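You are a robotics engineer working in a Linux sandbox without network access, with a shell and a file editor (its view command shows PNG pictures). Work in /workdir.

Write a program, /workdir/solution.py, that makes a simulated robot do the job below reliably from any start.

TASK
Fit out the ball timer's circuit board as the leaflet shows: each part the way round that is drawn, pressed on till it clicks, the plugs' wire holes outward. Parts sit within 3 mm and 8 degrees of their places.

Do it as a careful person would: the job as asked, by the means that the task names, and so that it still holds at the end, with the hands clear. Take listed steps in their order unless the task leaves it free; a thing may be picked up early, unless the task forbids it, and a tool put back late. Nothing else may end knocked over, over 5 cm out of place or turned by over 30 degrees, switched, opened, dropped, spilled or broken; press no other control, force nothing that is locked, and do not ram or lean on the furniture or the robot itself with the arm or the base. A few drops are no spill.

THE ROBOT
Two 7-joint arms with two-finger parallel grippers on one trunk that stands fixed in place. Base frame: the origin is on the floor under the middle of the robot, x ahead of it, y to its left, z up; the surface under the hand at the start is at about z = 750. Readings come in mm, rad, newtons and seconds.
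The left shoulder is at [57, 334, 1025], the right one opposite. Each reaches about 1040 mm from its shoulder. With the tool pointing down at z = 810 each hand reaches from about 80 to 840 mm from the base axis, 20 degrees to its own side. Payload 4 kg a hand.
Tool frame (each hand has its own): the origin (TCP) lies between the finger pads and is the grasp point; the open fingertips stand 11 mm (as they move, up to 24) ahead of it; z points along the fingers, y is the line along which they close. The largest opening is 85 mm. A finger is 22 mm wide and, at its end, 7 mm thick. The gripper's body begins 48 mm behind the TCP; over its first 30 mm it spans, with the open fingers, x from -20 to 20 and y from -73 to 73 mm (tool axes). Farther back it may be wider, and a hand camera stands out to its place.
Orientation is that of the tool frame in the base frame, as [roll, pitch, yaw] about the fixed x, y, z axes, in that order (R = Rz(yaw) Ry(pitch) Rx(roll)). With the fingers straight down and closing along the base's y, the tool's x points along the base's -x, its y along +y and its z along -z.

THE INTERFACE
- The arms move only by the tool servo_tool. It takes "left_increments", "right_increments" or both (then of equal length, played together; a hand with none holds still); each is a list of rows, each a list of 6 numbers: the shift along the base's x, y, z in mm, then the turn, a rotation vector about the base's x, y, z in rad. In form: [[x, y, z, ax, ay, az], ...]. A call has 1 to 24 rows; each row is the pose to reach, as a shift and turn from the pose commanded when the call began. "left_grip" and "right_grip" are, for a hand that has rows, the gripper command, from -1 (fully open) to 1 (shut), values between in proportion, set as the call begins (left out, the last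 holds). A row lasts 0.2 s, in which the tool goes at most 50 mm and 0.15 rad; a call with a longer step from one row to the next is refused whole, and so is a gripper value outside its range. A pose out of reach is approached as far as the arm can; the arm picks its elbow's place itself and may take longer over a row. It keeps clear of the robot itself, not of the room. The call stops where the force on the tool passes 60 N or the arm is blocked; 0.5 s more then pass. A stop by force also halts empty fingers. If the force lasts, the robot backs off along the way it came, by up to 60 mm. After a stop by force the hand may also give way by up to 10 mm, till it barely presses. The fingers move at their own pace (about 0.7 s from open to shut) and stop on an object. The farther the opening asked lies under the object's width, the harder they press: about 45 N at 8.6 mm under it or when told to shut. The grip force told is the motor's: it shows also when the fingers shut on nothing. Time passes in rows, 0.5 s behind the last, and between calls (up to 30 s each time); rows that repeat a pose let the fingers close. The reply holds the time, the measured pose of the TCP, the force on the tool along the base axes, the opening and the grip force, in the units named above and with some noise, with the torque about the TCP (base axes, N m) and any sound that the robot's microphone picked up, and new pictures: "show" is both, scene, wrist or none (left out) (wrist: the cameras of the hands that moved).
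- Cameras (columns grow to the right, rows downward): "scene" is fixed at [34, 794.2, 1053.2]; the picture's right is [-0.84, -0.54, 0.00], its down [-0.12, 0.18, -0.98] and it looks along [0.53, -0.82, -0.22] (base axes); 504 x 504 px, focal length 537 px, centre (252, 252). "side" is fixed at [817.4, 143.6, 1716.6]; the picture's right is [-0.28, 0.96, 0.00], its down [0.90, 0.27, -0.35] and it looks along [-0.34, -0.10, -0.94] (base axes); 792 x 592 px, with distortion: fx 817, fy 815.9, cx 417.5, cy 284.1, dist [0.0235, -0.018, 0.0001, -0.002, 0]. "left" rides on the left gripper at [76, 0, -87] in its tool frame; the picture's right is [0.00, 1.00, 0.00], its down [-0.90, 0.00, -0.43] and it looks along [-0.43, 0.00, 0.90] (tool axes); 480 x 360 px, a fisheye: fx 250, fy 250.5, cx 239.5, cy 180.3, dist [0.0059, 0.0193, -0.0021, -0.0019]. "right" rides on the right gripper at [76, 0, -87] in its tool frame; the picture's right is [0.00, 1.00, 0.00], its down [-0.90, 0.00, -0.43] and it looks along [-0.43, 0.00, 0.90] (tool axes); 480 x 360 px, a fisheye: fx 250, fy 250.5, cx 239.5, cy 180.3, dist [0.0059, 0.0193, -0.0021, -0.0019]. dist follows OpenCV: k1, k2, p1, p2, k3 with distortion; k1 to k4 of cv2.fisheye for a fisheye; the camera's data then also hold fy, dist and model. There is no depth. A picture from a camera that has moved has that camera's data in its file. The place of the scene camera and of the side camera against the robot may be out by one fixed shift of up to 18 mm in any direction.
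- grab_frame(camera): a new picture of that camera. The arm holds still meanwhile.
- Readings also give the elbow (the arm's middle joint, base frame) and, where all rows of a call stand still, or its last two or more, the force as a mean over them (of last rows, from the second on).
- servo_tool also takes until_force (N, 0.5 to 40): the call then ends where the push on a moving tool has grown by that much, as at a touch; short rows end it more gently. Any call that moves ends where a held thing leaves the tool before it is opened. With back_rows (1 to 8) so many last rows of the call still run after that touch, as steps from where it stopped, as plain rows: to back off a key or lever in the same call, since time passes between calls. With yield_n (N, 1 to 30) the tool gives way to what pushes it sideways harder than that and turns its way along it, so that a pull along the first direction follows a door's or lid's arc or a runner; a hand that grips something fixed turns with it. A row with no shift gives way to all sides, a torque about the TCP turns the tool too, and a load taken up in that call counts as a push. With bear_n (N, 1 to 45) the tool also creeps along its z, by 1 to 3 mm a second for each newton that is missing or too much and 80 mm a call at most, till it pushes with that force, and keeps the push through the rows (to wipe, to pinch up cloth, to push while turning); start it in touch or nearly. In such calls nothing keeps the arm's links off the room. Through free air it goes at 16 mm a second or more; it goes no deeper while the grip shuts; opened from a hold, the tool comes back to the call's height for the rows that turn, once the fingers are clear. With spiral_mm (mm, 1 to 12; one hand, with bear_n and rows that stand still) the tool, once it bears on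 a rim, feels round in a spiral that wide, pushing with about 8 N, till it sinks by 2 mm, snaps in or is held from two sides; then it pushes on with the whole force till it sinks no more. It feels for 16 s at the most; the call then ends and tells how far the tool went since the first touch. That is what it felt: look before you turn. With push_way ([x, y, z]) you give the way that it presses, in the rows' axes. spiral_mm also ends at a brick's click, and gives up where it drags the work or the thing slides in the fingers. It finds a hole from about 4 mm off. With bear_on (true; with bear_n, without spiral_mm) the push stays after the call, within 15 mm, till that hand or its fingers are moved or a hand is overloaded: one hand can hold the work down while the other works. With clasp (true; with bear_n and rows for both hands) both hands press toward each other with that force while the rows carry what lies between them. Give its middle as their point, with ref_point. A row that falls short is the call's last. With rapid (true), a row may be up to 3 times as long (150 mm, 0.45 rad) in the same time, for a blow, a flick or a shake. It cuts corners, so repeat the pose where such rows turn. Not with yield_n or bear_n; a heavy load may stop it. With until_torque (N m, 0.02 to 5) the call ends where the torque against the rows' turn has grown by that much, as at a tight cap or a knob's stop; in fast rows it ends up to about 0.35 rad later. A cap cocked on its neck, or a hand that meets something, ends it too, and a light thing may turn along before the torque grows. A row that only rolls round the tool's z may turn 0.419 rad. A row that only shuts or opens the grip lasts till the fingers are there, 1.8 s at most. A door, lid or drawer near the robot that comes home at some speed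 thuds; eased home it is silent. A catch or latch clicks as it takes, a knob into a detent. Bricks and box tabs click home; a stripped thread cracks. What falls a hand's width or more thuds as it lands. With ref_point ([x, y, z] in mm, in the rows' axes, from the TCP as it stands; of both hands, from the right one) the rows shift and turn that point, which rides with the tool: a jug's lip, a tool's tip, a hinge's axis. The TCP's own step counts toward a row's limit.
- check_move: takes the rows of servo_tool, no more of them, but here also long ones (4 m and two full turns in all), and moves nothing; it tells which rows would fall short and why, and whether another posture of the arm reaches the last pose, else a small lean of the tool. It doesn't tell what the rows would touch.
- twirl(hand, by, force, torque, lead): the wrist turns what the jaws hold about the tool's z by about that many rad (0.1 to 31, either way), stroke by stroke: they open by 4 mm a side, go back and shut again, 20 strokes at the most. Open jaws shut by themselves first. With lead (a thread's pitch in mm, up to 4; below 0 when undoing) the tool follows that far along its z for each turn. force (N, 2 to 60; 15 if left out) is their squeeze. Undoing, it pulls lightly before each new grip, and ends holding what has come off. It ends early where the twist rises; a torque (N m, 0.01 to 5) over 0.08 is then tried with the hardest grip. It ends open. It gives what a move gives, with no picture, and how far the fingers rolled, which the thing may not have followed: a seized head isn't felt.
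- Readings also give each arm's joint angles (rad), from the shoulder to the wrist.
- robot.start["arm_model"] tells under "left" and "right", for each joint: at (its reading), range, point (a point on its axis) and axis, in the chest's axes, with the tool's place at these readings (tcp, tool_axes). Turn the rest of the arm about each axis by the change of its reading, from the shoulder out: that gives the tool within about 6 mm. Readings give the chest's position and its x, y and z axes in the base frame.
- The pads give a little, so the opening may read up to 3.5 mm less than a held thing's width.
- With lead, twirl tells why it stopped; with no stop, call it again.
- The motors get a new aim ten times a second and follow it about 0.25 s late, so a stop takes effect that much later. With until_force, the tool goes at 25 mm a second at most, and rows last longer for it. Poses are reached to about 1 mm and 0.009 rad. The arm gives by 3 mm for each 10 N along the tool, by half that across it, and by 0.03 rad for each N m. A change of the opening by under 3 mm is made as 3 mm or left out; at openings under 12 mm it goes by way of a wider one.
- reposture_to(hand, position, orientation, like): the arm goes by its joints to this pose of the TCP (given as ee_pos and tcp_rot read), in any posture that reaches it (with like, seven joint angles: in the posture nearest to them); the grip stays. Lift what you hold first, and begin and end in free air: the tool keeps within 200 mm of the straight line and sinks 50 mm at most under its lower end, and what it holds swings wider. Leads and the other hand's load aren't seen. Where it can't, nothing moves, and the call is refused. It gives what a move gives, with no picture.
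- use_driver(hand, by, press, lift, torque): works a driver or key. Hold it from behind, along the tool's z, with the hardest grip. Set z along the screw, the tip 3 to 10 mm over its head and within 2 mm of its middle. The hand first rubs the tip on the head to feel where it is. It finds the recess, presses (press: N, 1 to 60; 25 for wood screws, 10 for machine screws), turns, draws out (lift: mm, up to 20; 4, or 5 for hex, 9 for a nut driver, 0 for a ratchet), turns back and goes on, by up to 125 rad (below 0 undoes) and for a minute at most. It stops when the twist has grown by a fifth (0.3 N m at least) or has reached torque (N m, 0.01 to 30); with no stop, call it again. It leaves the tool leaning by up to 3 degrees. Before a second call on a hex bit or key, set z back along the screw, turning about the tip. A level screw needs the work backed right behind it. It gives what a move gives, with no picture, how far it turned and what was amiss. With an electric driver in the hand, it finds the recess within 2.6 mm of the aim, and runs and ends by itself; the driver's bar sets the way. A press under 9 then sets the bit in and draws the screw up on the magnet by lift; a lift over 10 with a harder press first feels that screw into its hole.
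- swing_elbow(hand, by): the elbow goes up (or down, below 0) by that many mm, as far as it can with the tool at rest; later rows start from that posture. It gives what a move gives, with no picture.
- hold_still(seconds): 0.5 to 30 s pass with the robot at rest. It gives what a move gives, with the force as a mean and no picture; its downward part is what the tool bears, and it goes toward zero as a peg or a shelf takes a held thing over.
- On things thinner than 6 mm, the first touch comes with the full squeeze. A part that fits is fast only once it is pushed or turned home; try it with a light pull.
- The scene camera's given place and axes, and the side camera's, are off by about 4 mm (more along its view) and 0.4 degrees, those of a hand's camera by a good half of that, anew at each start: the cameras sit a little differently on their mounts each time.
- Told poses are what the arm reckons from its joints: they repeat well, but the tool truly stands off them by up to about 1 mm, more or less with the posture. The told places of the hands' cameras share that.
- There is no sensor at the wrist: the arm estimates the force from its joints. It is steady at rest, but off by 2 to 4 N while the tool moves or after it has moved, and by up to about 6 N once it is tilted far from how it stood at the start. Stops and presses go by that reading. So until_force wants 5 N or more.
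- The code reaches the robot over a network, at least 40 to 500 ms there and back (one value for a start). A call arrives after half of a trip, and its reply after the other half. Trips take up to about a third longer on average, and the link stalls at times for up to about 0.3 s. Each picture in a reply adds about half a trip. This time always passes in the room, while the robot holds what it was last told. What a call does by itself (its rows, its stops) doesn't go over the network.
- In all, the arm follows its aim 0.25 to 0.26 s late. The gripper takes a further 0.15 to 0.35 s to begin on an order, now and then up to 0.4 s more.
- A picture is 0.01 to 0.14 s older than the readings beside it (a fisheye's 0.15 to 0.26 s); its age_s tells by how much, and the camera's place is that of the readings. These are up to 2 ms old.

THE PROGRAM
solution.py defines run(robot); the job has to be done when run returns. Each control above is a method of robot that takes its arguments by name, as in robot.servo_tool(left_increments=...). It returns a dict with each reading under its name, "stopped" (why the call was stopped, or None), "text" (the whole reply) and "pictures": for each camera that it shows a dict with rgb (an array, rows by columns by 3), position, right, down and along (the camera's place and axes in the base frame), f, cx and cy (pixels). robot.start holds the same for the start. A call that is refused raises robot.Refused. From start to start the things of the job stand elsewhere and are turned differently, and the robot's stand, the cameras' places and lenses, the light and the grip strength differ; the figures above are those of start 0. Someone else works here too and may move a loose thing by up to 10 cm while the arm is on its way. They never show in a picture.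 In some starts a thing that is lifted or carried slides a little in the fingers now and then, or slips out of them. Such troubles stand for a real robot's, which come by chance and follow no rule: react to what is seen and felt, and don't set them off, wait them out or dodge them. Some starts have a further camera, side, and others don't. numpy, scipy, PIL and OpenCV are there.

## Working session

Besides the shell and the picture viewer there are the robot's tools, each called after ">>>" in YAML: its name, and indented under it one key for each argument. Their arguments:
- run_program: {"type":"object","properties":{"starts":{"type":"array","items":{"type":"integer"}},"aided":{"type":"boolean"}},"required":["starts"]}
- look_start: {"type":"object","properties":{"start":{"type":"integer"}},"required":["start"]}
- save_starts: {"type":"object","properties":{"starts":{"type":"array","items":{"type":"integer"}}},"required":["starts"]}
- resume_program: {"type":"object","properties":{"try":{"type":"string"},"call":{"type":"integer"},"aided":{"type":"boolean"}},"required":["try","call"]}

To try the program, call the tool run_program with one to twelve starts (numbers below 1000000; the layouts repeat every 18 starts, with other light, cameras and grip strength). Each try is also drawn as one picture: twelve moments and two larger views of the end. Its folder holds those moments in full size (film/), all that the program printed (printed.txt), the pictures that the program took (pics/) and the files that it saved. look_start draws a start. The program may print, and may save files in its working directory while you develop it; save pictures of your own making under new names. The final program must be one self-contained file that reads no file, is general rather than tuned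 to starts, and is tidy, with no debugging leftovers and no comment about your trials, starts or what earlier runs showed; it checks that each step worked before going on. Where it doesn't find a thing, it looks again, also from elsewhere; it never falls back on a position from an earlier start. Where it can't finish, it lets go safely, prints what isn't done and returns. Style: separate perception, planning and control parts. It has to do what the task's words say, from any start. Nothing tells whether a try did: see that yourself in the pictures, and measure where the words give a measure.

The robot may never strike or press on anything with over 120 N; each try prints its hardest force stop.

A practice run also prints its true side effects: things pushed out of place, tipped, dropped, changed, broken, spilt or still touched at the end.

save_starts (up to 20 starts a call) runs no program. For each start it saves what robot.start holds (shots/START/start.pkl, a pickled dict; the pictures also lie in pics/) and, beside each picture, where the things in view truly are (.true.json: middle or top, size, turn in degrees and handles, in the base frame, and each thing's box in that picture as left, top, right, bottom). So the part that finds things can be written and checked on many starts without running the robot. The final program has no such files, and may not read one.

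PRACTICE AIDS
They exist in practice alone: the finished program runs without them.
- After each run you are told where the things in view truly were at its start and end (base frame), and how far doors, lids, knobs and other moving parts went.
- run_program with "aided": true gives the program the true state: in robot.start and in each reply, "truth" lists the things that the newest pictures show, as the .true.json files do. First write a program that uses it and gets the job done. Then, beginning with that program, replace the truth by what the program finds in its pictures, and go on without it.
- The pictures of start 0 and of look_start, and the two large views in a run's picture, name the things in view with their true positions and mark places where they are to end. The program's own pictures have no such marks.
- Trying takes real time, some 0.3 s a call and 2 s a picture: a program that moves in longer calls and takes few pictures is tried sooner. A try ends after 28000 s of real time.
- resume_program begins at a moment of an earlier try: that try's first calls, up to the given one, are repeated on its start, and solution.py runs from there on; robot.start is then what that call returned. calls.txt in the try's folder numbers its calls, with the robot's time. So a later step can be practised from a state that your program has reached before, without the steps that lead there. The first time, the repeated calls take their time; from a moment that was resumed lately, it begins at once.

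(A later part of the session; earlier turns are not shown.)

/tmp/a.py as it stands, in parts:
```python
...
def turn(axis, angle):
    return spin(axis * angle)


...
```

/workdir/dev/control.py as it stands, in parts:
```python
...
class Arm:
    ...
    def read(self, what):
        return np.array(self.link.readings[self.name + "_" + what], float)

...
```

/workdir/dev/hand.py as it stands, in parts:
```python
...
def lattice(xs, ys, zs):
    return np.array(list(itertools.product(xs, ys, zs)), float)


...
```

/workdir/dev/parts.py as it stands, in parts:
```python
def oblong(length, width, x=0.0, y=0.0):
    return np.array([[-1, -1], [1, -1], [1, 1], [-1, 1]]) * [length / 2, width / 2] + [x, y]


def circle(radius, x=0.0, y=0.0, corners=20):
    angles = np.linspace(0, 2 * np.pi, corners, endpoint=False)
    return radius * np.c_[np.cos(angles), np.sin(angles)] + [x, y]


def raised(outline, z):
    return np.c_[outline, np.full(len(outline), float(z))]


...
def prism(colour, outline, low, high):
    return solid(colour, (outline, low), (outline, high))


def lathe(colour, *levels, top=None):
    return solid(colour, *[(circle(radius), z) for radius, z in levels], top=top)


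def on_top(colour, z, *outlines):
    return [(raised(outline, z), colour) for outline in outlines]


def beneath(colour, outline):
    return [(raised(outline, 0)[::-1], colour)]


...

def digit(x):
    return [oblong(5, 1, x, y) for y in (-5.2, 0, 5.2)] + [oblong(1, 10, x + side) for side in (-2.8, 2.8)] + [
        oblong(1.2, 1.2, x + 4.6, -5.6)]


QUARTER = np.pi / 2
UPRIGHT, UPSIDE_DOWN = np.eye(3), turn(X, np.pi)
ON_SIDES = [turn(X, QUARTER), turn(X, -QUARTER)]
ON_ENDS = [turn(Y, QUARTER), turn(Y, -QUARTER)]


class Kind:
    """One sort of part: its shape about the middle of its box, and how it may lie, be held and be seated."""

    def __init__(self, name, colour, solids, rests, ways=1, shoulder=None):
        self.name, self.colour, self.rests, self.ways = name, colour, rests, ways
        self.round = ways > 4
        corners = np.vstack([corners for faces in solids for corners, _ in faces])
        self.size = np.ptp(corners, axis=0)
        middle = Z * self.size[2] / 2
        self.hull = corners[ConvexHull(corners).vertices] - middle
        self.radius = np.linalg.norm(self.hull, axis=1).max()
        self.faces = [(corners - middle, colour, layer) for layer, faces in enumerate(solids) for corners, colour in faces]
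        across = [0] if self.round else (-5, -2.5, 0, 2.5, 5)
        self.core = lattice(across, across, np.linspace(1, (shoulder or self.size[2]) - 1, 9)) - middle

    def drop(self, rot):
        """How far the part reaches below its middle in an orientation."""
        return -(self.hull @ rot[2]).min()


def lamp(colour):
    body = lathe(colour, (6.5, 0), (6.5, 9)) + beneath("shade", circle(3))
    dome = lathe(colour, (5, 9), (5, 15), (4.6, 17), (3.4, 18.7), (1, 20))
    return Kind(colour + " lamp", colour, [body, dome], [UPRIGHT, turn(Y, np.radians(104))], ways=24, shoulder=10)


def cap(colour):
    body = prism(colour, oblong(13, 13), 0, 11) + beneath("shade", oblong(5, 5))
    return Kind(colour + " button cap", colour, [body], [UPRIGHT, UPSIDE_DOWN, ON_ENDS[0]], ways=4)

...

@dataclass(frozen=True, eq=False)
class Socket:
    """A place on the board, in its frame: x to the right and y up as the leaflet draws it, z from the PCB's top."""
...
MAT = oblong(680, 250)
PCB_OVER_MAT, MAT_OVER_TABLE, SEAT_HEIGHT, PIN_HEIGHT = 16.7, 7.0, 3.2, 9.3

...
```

```bash
cd /workdir/dev; cat c1.py log.py data.py sheet.py mk.sh; cat /tmp/t2.py /tmp/t4.py /tmp/m.py; head -60 /tmp/all.txt
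```

```text
def viewpoint(arm, target, distance, avoid=None):
    best = None; q0 = arm.read('joint angles')
    radial = np.arctan2(*(target - arm.model.shoulder)[1::-1])
    for dh in np.radians(np.arange(-135, 136, 45)):
        for lean in np.radians([0, 15, 30, 45]):
            R = aimed(radial + dh, lean); P = Pose(R, target - distance * R @ SIGHT - R @ CAMERA)
            sol = [arm.model.solve(P.shifted(R[:, 1] * s)) for s in (-60, 60)]
            room = min(r for q, r in sol)
            if room < 0.15: continue
            pts = P.apply(body_points(85)); u = pts[:, 0] - BOARD[0] + 60*abs(R[0,1])
            if (pts[:, 2] < 765 + 1.5 * (u - 83)).any(): continue
            cost = np.abs(sol[0][0] - q0).max() * .2 - min(room, .5) + abs(lean) * .5
            if avoid is not None: cost -= np.linalg.norm(R @ SIGHT - avoid) * 3
            if best is None or cost < best[0]: best = cost, P

def run(robot):
    global BOARD
    t0 = time.time(); install_log(robot); link = Link(robot)
    arms = {h: Arm(link, h) for h in ('left', 'right')}
    def park(a): print('park', a.travel(Pose(aimed(0, 0), np.array([330, 540 * a.model.side, 1060])), 1000))
    park(arms['left'])
    T = {}
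    def note():
        for t in SHOTS[-1]['truth'] or []:
            T[t['name'], tuple(np.round(np.array(t.get('centre', [0]*3)) / 4))] = t
    for t in robot.start['truth']: T[t['name'], tuple(np.round(np.array(t.get('centre', [0]*3)) / 4))] = t
    for h in ('right', 'left'):
        a = arms[h]; sg = a.model.side
        def above(c):
            R = aimed(0, np.radians(25)); return Pose(R, np.array(c, float) - R @ CAMERA)
        if h == 'right':
            TAG[0] = 'find'; print(a.travel(above([600, -40, 1100]), 950)); a.picture(); note()
            b = [t for t in T.values() if t['name'] == 'timer circuit board']
            BOARD = np.array(b[0]['centre'] if b else [740, 0, 770.]); print('board', b)
        for v in (95, 285):
            TAG[0] = 'survey'; print('survey', a.travel(above([BOARD[0] - 120, BOARD[1] + sg * v, 1047]), 900)); a.picture(); note()
        items = {}
        for t in T.values():
            if 'size' in t and max(t['size']) < 52 and t['name'].split()[-1] in ('module', 'relay', 'lamp', 'buzzer', 'knob', 'cap', 'plug') and (t['centre'][1] > 0) == (sg > 0):
                if not any(np.linalg.norm(np.array(t['centre']) - o['centre']) < 8 for o in items.values()): items[len(items)] = t
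        for t in sorted(items.values(), key=lambda t: -abs(t['centre'][1])):
            c = np.array(t['centre']); odd = t['tilt'] not in (0, 104) or t['foot_top_z'][0] < 752; avoid = None
            for k in range(2 if odd else 1):
                P = viewpoint(a, c, 175, avoid)
                if P is None: print('no view', t); continue
                avoid = P.R @ SIGHT; TAG[0] = t['name']
                ok = a.travel(P.shifted(P.R[:, 1] * 60), 840); a.picture(); SHOTS[-1]['target'] = t
                ok2 = a.move(P.shifted(P.R[:, 1] * -60)); a.picture(); SHOTS[-1]['target'] = t
                if not (ok and ok2): print('short', t['name'], ok, ok2, link.readings['stopped'])
        if h == 'right': park(a)
    dump(); print('real', time.time() - t0)
import pickle, time
np.set_printoptions(suppress=True, precision=2, linewidth=160)
SHOTS = []
def install_log(robot):
    raw = Link.call
    def call(self, tool, **a):
        r = raw(self, tool, **a)
        if tool == 'grab_frame':
            pic = dict(r['pictures'][a['camera']]); pic.update(hand=a['camera'], tag=TAG[0], truth=r.get('truth'),
                read={k: v for k, v in self.readings.items() if k not in ('pictures', 'truth', 'arm_model', 'text')})
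            SHOTS.append(pic)
        return r
    Link.call = call
TAG = ['']
def dump(): pickle.dump(SHOTS, open('shots.pkl', 'wb'))
import pickle, glob, numpy as np
def load(pattern='runs/01[01]_start*/shots.pkl'):
    return {f.split('/')[-2]: pickle.load(open(f,'rb')) for f in sorted(glob.glob('/workdir/'+pattern))}
import pickle,sys,cv2,numpy as np
def sheet(ims,out,cols=3,scale=1.0,labels=None):
    ims=[cv2.resize(i,None,fx=scale,fy=scale,interpolation=cv2.INTER_CUBIC) for i in ims]
    h=max(i.shape[0] for i in ims); w=max(i.shape[1] for i in ims); rows=(len(ims)+cols-1)//cols
    W=np.zeros((rows*h,cols*w,3),np.uint8)
    for k,i in enumerate(ims):
        i=np.ascontiguousarray(i)
        if labels: cv2.putText(i,str(labels[k]),(4,14),cv2.FONT_HERSHEY_SIMPLEX,.5,(255,0,255),1,cv2.LINE_AA)
        W[k//cols*h:k//cols*h+i.shape[0],k%cols*w:k%cols*w+i.shape[1]]=i
    cv2.imwrite(out,W[...,::-1])
if __name__=='__main__':
    S=pickle.load(open(sys.argv[1],'rb')); idx=eval(sys.argv[2]); cols=int(sys.argv[3]); sc=float(sys.argv[4])
    flip=len(sys.argv)>5
    sheet([S[i]['rgb'][::-1,::-1] if flip else S[i]['rgb'] for i in idx],'/tmp/s.png',cols,sc,[f"{i} {S[i].get('tag','')}" for i in idx])
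#!/bin/bash
cd /workdir
(sed 's/^class X:/class X_:/' dev/xlib.py; cat dev/geom.py dev/kin.py dev/x2.py dev/$1) > solution.py
exec(open('/workdir/dev/lib.py').read())
D=load(); CAL={k:Pose(*v) for k,v in pickle.load(open('/tmp/cal.pkl','rb')).items()}
K={'display module':DISPLAY,'controller module':CONTROLLER,'relay':RELAY,'red lamp':RED_LAMP,'green lamp':GREEN_LAMP,'buzzer':BUZZER,'speed knob':KNOB,'yellow button cap':YELLOW_CAP,'white button cap':WHITE_CAP,'terminal plug':PLUG}
def cases(names=K):
    for r,S in D.items():
        B=true_board(S); G={}
        for i,s in enumerate(S):
            if s['tag'] in names: G.setdefault(tuple(s['target']['centre']),[]).append(s)
        for c,ss in G.items():
            t=ss[0]['target']
            if r=='011_start24' and t['name']=='display module': continue
            V=[view_of(s,CAL[r,s['hand']]) for s in ss]
            for w in V: w.balance(B.apply(lattice(np.linspace(-330,330,45),np.linspace(-170,70,18),[-16.7])))
            yield r,t,K[t['name']],V,ss
def overlay(p,pose,n=170):
    sk=p.sketch(pose.R); sh=p.pixels(pose.p-p.middle); k=2*p.inner+1
    M=np.float32([[1,0,-p.outer-sh[0]],[0,1,-p.outer-sh[1]]])
    im=cv2.resize(cv2.warpAffine(p.rgb,M,(k,k),flags=cv2.INTER_CUBIC).clip(0,255).astype(np.uint8),(n,n),interpolation=cv2.INTER_CUBIC)
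    kind=p.kind; eye=pose.R.T@(p.view.camera.p-p.middle); c=((p.pixels(p.corners@pose.R.T)+p.inner+.5)*n/k-.5)
    for j in np.flatnonzero(((eye - p.corners[p.ends[:-1]]) * p.normals).sum(axis=1) > 0):
        if p.ends[j+1]-p.ends[j]>4 or not kind.round: cv2.polylines(im,[np.round(c[p.ends[j]:p.ends[j+1]]*8).astype(np.int32)],True,(255,0,255),1,cv2.LINE_AA,3)
    if kind.round: cv2.polylines(im,[cv2.convexHull(np.round(c*8).astype(np.int32))],True,(255,0,255),1,cv2.LINE_AA,3)
    return im
if __name__=='__main__':
  ims=[];lab=[]
  for name in (sys.argv[1].split(',') if len(sys.argv)>1 else K):
    for r,t,kind,V,ss in cases([name]):
        t0=time.time(); c=np.array(t['centre']); floor=757 if t['foot_top_z'][0]>752 else 750
        P=[Patch(v,c,kind,8) for v in V[:2]]; res=[]
        for ri,rest in enumerate(kind.rests):
            pl=grid(np.r_[c[:2],floor+kind.drop(rest)],5,.5)
            pl=np.vstack([pl+Z*dz for dz in (-1,0,1)])
            for y in yaws(kind,rest,np.radians(10)): res.append((*best_place(P,turn(Z,y)@rest,pl),ri,y))
        res.sort(key=lambda x:-x[0]); b=res[0]
        per=360/(kind.ways if abs(kind.rests[b[3]][2,2])>.99 else 1)
        riv=[x for x in res if x[3]!=b[3] or abs((np.degrees(x[4]-b[4])+per/2)%per-per/2)>35][0]
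        fine=max((best_place(P,turn(Z,d)@b[2].R,grid(b[2].p,2.5,.25,(X,Y,Z))) for d in np.radians([-6,-4,-2,0,2,4,6])),key=lambda x:x[0])
        yaw=np.degrees(np.arctan2(fine[2].R[1,0],fine[2].R[0,0]))
        print(f"{r[9:]} {ss[0]['hand'][0]} {name[:10]:10} tilt {t['tilt']:3} rest {b[3]} dyaw {(yaw-t['yaw']+per/2)%per-per/2:6.1f} dp {fine[2].p-c} score {fine[0]:.0f} q {fine[1]:.2f} rival rest {riv[3]} dy {np.degrees(riv[4]-b[4]):4.0f} margin {b[0]-riv[0]:.0f} {1-riv[0]/b[0]:.2f}  {time.time()-t0:.1f}s")
        ims.append(overlay(P[0],fine[2])); lab.append(r[9:])
  sheet(ims,'/tmp/s.png',10,1,lab)
exec(open('/workdir/dev/lib.py').read())
D=load(); T=pickle.load(open('/tmp/tcal.pkl','rb'))
d=[];CAL={}
for r,S in D.items():
  B=true_board(S)
  for h in ('right','left'):
    k=r,h; V=[view_of(s) for s in S if s['hand']==h]
    def onmat(v):
        P=v.tool.apply(lattice((-12,12),(-52,-38,38,52),(-20,0,14))); ray=P-v.camera.p; G=B.inverse().apply(P+ray*((757-P[:,2])/ray[:,2])[:,None])
        return np.mean((G[:,1]>-185)&(G[:,1]<75)&((abs(G[:,0])>115)|(G[:,1]<-75)))
    V.sort(key=lambda v:-onmat(v)); F=[find_mount(v) for v in V[:4]]; G=[f[0].p for f in [find_mount(v) for v in V[:8]] if f[1]>.93]; C=Pose(np.eye(3),np.median(G,0)); CAL[k]=C
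    x=T.get(k,np.full(6,np.nan)); d.append(C.p-x[:3]); 0 and print(k,C.p,d[-1],[(round(onmat(v),1),round(f[1],2),(f[0].p-C.p).round(1).tolist()) for v,f in zip(V,F)].__repr__().replace('np.float64',''))
print(np.nanmean(d,0),np.nanstd(d,0))
pickle.dump({k:(c.R,c.p) for k,c in CAL.items()},open('/tmp/cal.pkl','wb'))
import sys; sys.path.insert(0,'/workdir/dev')
from cam import *; from data import *
D=load(); names=sys.argv[1].split(','); half=float(sys.argv[2]); n=int(sys.argv[3]); cols=int(sys.argv[4])
ims=[];lab=[]
for r,S in D.items():
    for i,s in enumerate(S):
        if s['tag'] in names:
            ims.append(patch(s,s['target']['centre'],half,n)); lab.append(f"{r[9:]}:{i} {s['target']['yaw']:.0f}")
sheet(ims,'/tmp/s.png',cols,1,lab); print(len(ims))
== 0
   ball timer leaflet [822.0, 30.0, 883.0] [420.0, 193.0, 265.0] -90.0 0 [750.0, 1015.0]
   buzzer [563.0, 263.0, 763.0] [16.0, 16.0, 12.0] 162.0 0 [757.0, 769.0]
   controller module [674.0, -167.0, 764.0] [45.0, 18.0, 14.0] -12.0 0 [757.0, 771.0]
   craft stick [745.0, -350.0, 751.0] [114.0, 10.0, 2.0] -78.0 0 [750.0, 752.0]
   display module [688.0, 306.0, 765.0] [50.0, 20.0, 17.0] 96.0 0 [757.0, 774.0]
   green lamp [532.0, 187.0, 763.0] [13.0, 13.0, 20.0] -94.0 104 [753.0, 773.0]
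   grey work board [590.0, 60.0, 753.0] [680.0, 250.0, 7.0] -90.0 0 [750.0, 757.0]
   red lamp [486.0, 75.0, 763.0] [13.0, 13.0, 20.0] 31.0 104 [753.0, 773.0]
   relay [475.0, 122.0, 765.0] [19.0, 15.0, 16.0] 175.0 0 [757.0, 773.0]
   relay [496.0, -212.0, 765.0] [19.0, 15.0, 16.0] 3.0 0 [757.0, 773.0]
   speed knob [506.0, 17.0, 765.0] [20.0, 20.0, 17.0] -92.0 0 [757.0, 774.0]
   terminal plug [510.0, 101.0, 764.0] [15.0, 16.0, 15.0] -83.0 0 [757.0, 772.0]
   terminal plug [652.0, -254.0, 764.0] [15.0, 16.0, 15.0] 42.0 0 [757.0, 772.0]
   timer circuit board [640.0, 60.0, 770.0] [200.0, 126.0, 26.0] -90.0 0 [757.0, 783.0]
   white button cap [492.0, 219.0, 762.0] [13.0, 13.0, 11.0] -159.0 0 [757.0, 768.0]
   yellow button cap [579.0, 413.0, 755.0] [13.0, 13.0, 11.0] 38.0 0 [750.0, 761.0]
== 1
   buzzer [588.0, -123.0, 763.0] [16.0, 16.0, 12.0] -124.0 0 [757.0, 769.0]
   controller module [598.0, -319.0, 764.0] [45.0, 18.0, 14.0] 15.0 0 [757.0, 771.0]
   display module [634.0, 262.0, 763.0] [50.0, 20.0, 17.0] 23.0 14 [750.0, 776.0]
   green lamp [555.0, -406.0, 763.0] [13.0, 13.0, 20.0] 14.0 104 [753.0, 773.0]
   grey work board [640.0, -90.0, 753.0] [680.0, 250.0, 7.0] -90.0 0 [750.0, 757.0]
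   red lamp [646.0, 194.0, 763.0] [13.0, 13.0, 20.0] -4.0 104 [753.0, 773.0]
   relay [547.0, -368.0, 765.0] [19.0, 15.0, 16.0] 96.0 0 [757.0, 773.0]
   relay [596.0, -195.0, 765.0] [19.0, 15.0, 16.0] 30.0 0 [757.0, 773.0]
   speed knob [547.0, 146.0, 765.0] [20.0, 20.0, 17.0] 88.0 0 [757.0, 774.0]
   terminal plug [624.0, -278.0, 764.0] [15.0, 16.0, 15.0] -51.0 0 [757.0, 772.0]
   terminal plug [746.0, -263.0, 764.0] [15.0, 16.0, 15.0] 130.0 0 [757.0, 772.0]
   timer circuit board [690.0, -90.0, 770.0] [200.0, 126.0, 26.0] -90.0 0 [757.0, 783.0]
   white button cap [605.0, -25.0, 762.0] [13.0, 13.0, 11.0] 58.0 0 [757.0, 768.0]
   yellow button cap [607.0, -245.0, 762.0] [13.0, 13.0, 11.0] 52.0 0 [757.0, 768.0]
== 2
   ball timer leaflet [872.0, -170.0, 883.0] [420.0, 193.0, 265.0] -90.0 0 [750.0, 1015.0]
   buzzer [727.0, 66.0, 763.0] [16.0, 16.0, 12.0] -24.0 0 [757.0, 769.0]
   controller module [572.0, -179.0, 764.0] [45.0, 18.0, 14.0] 37.0 0 [757.0, 771.0]
   {'name': 'ctrl key', 'centre': [865.0, 340.0, 854.0], 'handles': [[865.0, 340.0, 856.0]], 'moves': 'slides', 'axis': [0.0, 0.0, -1.0], 'now': -0.0, 'shut_open': [0.0, 2.0]}
   display module [622.0, 140.0, 765.0] [50.0, 20.0, 17.0] -25.0 0 [757.0, 774.0]
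   green lamp [578.0, -251.0, 763.0] [13.0, 13.0, 20.0] -34.0 104 [753.0, 773.0]
   grey work board [640.0, -140.0, 753.0] [680.0, 250.0, 7.0] -90.0 0 [750.0, 757.0]
   red lamp [570.0, -135.0, 763.0] [13.0, 13.0, 20.0] -99.0 104 [753.0, 773.0]
   relay [539.0, -117.0, 765.0] [19.0, 15.0, 16.0] -51.0 0 [757.0, 773.0]
   relay [731.0, -371.0, 765.0] [19.0, 15.0, 16.0] -26.0 0 [757.0, 773.0]
   speed knob [557.0, 152.0, 765.0] [20.0, 20.0, 17.0] 141.0 0 [757.0, 774.0]
   terminal plug [546.0, -367.0, 764.0] [15.0, 16.0, 15.0] -43.0 0 [757.0, 772.0]
   terminal plug [656.0, -356.0, 764.0] [15.0, 16.0, 15.0] 19.0 0 [757.0, 772.0]
   timer circuit board [690.0, -140.0, 770.0] [200.0, 126.0, 26.0] -90.0 0 [757.0, 783.0]
   white button cap [751.0, 216.0, 756.0] [13.0, 13.0, 11.0] 156.0 90 [750.0, 763.0]
   yellow button cap [640.0, 45.0, 762.0] [13.0, 13.0, 11.0] 35.0 0 [757.0, 768.0]
== 3
   buzzer [617.0, 320.0, 763.0] [16.0, 16.0, 12.0] 43.0 0 [757.0, 769.0]
   controller module [711.0, -166.0, 764.0] [45.0, 18.0, 14.0] 1.0 0 [757.0, 771.0]
   display module [748.0, 374.0, 765.0] [50.0, 20.0, 17.0] -70.0 0 [757.0, 774.0]
   green lamp [659.0, -201.0, 763.0] [13.0, 13.0, 20.0] 16.0 104 [753.0, 773.0]
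   red lamp [704.0, 307.0, 763.0] [13.0, 13.0, 20.0] 7.0 104 [753.0, 773.0]
   relay [673.0, 129.0, 765.0] [19.0, 15.0, 16.0] -32.0 0 [757.0, 773.0]
   relay [700.0, -248.0, 765.0] [19.0, 15.0, 16.0] -174.0 0 [757.0, 773.0]
   speed knob [690.0, 396.0, 765.0] [20.0, 20.0, 17.0] 158.0 0 [757.0, 774.0]
   terminal plug [640.0, -24.0, 764.0] [15.0, 16.0, 15.0] 124.0 0 [757.0, 772.0]
   terminal plug [746.0, -294.0, 757.0] [15.0, 16.0, 15.0] 145.0 0 [750.0, 765.0]
```

View /workdir/start0/pics/000_side.png

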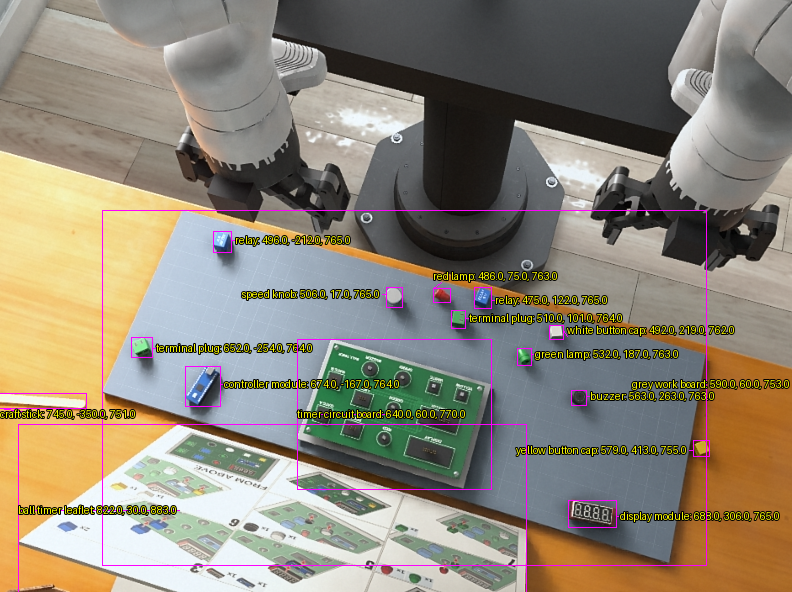

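```bash
cd /workdir; python3 /tmp/m.py "relay,terminal plug" 18 110 14
```

```text
84
```

View /tmp/s.png

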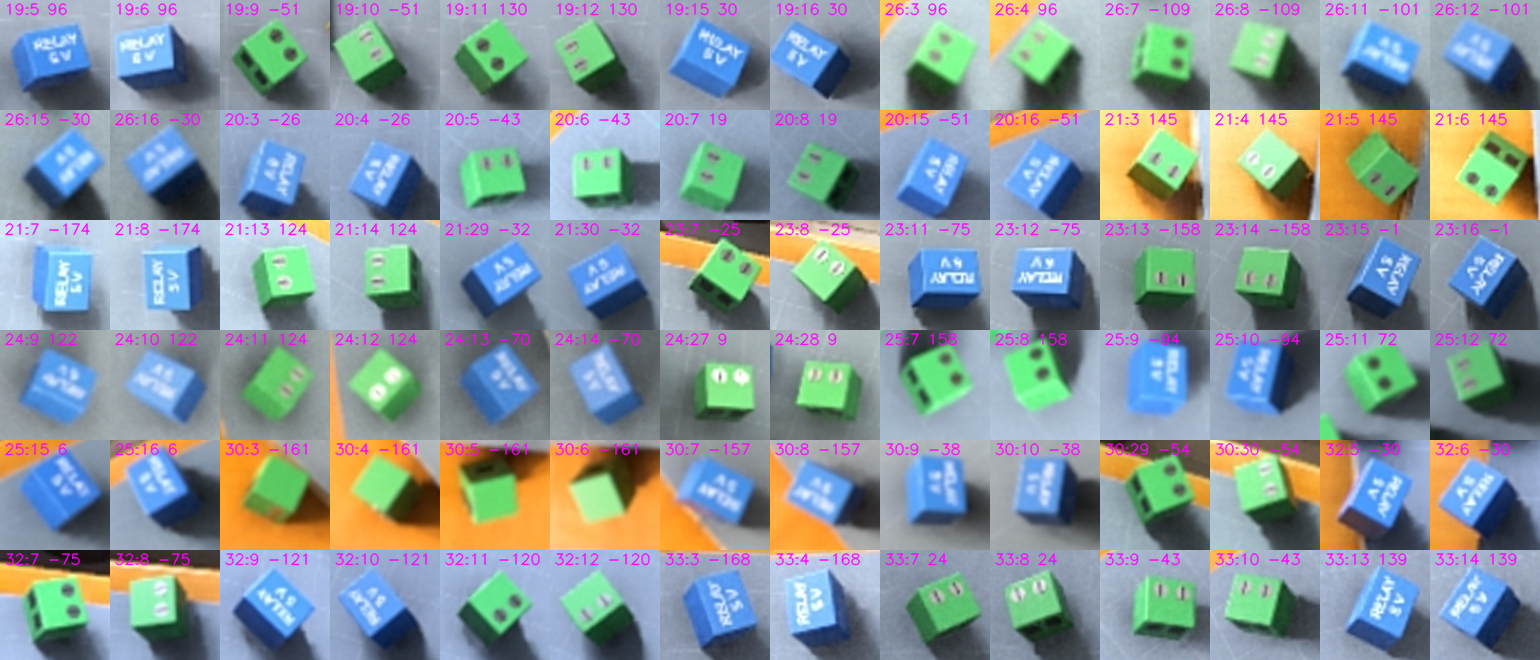

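```bash
cd /workdir/dev; python3 - <<'EOF'
import re
s=open('parts.py').read()
a=s.index('def beneath('); b=s.index('@dataclass(frozen=True, eq=False)\nclass Socket')
new='''def digit(x):
    return [oblong(5, 1, x, y) for y in (-5.8, 0, 5.8)] + [oblong(1, 11, x + side) for side in (-2.8, 2.8)]


QUARTER = np.pi / 2
UPRIGHT, UPSIDE_DOWN = np.eye(3), turn(X, np.pi)
ON_SIDES = [turn(X, QUARTER), turn(X, -QUARTER)]
ON_ENDS = [turn(Y, QUARTER), turn(Y, -QUARTER)]
FRONT = np.array([Y, Z, X]).T


class Marking:
    """Print, screws or holes on one flat side of a part: points of that side, and how far each is marked."""

    PITCH = 0.5

    def __init__(self, rot, height, side, *marks):
        images = np.zeros((2, 101, 101), np.uint8)
        for image, outlines in zip(images, ([side], marks)):
            for outline in outlines:
                cv2.fillConvexPoly(image, np.round((outline / self.PITCH + 50) * 16).astype(np.int32), 255, shift=4)
        rows, columns = np.nonzero(cv2.erode(images[0], np.ones((5, 5))))
        self.points = raised((np.c_[columns, rows] - 50) * self.PITCH, height) @ rot.T
        self.normal = rot[:, 2]
        self.marked = cv2.GaussianBlur(images[1] / 255, (0, 0), 1.2)[rows, columns]


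class Kind:
    """One sort of part: its shape about the middle of its box, and how it may lie, be held and be seated."""

    def __init__(self, name, colour, solids, markings, rests, ways=1, shoulder=None):
        self.name, self.colour, self.markings, self.rests, self.ways = name, colour, markings, rests, ways
        self.round = ways > 4
        corners = np.vstack([corners for faces in solids for corners, _ in faces])
        self.size = np.ptp(corners, axis=0)
        middle = Z * self.size[2] / 2
        self.hull = corners[ConvexHull(corners).vertices] - middle
        self.radius = np.linalg.norm(self.hull, axis=1).max()
        self.faces = [(corners - middle, colour, layer) for layer, faces in enumerate(solids) for corners, colour in faces]
        across = [0] if self.round else (-5, -2.5, 0, 2.5, 5)
        self.core = lattice(across, across, np.linspace(1, (shoulder or self.size[2]) - 1, 9)) - middle

    def drop(self, rot):
        """How far the part reaches below its middle in an orientation."""
        return -(self.hull @ rot[2]).min()


def lamp(colour):
    solids = [lathe(colour, (6.5, 0), (6.5, 9)), lathe(colour, (5, 9), (5, 15), (4.6, 17), (3.4, 18.7), (1, 20))]
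    return Kind(colour + " lamp", colour, solids, [], [UPRIGHT, turn(Y, np.radians(104))], ways=24, shoulder=10)


def cap(colour):
    return Kind(colour + " button cap", colour, [prism(colour, oblong(13, 13), 0, 11)],
                [Marking(UPSIDE_DOWN, 5.5, oblong(13, 13), oblong(5, 5))], [UPRIGHT, UPSIDE_DOWN, ON_ENDS[0]], ways=4)


DISPLAY = Kind("display", "red", [
    prism("black", oblong(50, 20), 0, 8.4),
    prism("red", oblong(50, 20), 8.4, 10),
    prism("white", oblong(43.4, 17.6, -1.5), 10, 17) + on_top("black", 17, oblong(41.6, 15.8, -1.5))
    + on_top("white", 17, *[bar for x in (-17.5, -7.5, 2.5, 12.5) for bar in digit(x)]),
], [], [UPRIGHT, UPSIDE_DOWN, *ON_SIDES], shoulder=10)
CONTROLLER = Kind("controller", "blue", [
    prism("black", oblong(44, 18, 0.5), 0, 8.4),
    prism("blue", oblong(44, 18, 0.5), 8.4, 10) + on_top("white", 10, oblong(38, 1.6, 0, -7.5), oblong(38, 1.6, 0, 7.5)),
    prism("black", oblong(7.8, 7.8, 4.2), 10, 11),
    prism("white", oblong(5.6, 4.8, 14.5), 10, 12),
    prism("metal", oblong(8.5, 8, -18.25), 10, 14),
], [], [UPRIGHT, turn(Y, np.radians(176)), *ON_SIDES], shoulder=10)
RELAY = Kind("relay", "blue", [prism("blue", oblong(19, 15), 0, 16)], [
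    Marking(UPRIGHT, 8, oblong(19, 15), oblong(14.3, 3.2, 0, 2.75), oblong(7, 3.2, 0, -2.45)),
    Marking(UPSIDE_DOWN, 8, oblong(19, 15), oblong(10, 4)),
], [UPRIGHT, UPSIDE_DOWN, *ON_SIDES, *ON_ENDS])
PLUG = Kind("terminal plug", "green", [prism("green", oblong(15, 16), 0, 15)], [
    Marking(UPRIGHT, 7.5, oblong(15, 16), circle(2.1, -2.9, -3.6), circle(2.1, -2.9, 3.6)),
    Marking(FRONT, 7.5, oblong(16, 15), oblong(4.6, 6, -3.7, 1.5), oblong(4.6, 6, 3.7, 1.5)),
    Marking(UPSIDE_DOWN, 7.5, oblong(15, 16), oblong(7, 3)),
], [UPRIGHT, UPSIDE_DOWN, *ON_SIDES, *ON_ENDS])
KNOB = Kind("speed knob", "white", [
    lathe("mirror", (10, 0), (10, 15.5)), lathe("white", (10, 15.5), (8.8, 17)),
], [Marking(UPSIDE_DOWN, 8.5, circle(9), circle(3))], [UPRIGHT, UPSIDE_DOWN, ON_ENDS[0]], ways=24)
BUZZER = Kind("buzzer", "black", [lathe("black", (8, 0), (8, 11), (7.5, 12))], [
    Marking(UPRIGHT, 6, circle(8), circle(5.8)),
    Marking(UPSIDE_DOWN, 6, circle(8), circle(3.2)),
], [UPRIGHT, UPSIDE_DOWN, ON_ENDS[0]], ways=24)
RED_LAMP, GREEN_LAMP, YELLOW_CAP, WHITE_CAP = lamp("red"), lamp("green"), cap("yellow"), cap("white")


'''
s=s[:a]+new+s[b:]
s=s.replace('16.7, 7.0, 3.2, 9.3','17.0, 7.0, 3.0, 9.0')
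open('parts.py','w').write(s)
EOF
cd /workdir;  python3 /tmp/m.py "buzzer,speed knob,white button cap" 16 110 14
```

```text
68
```

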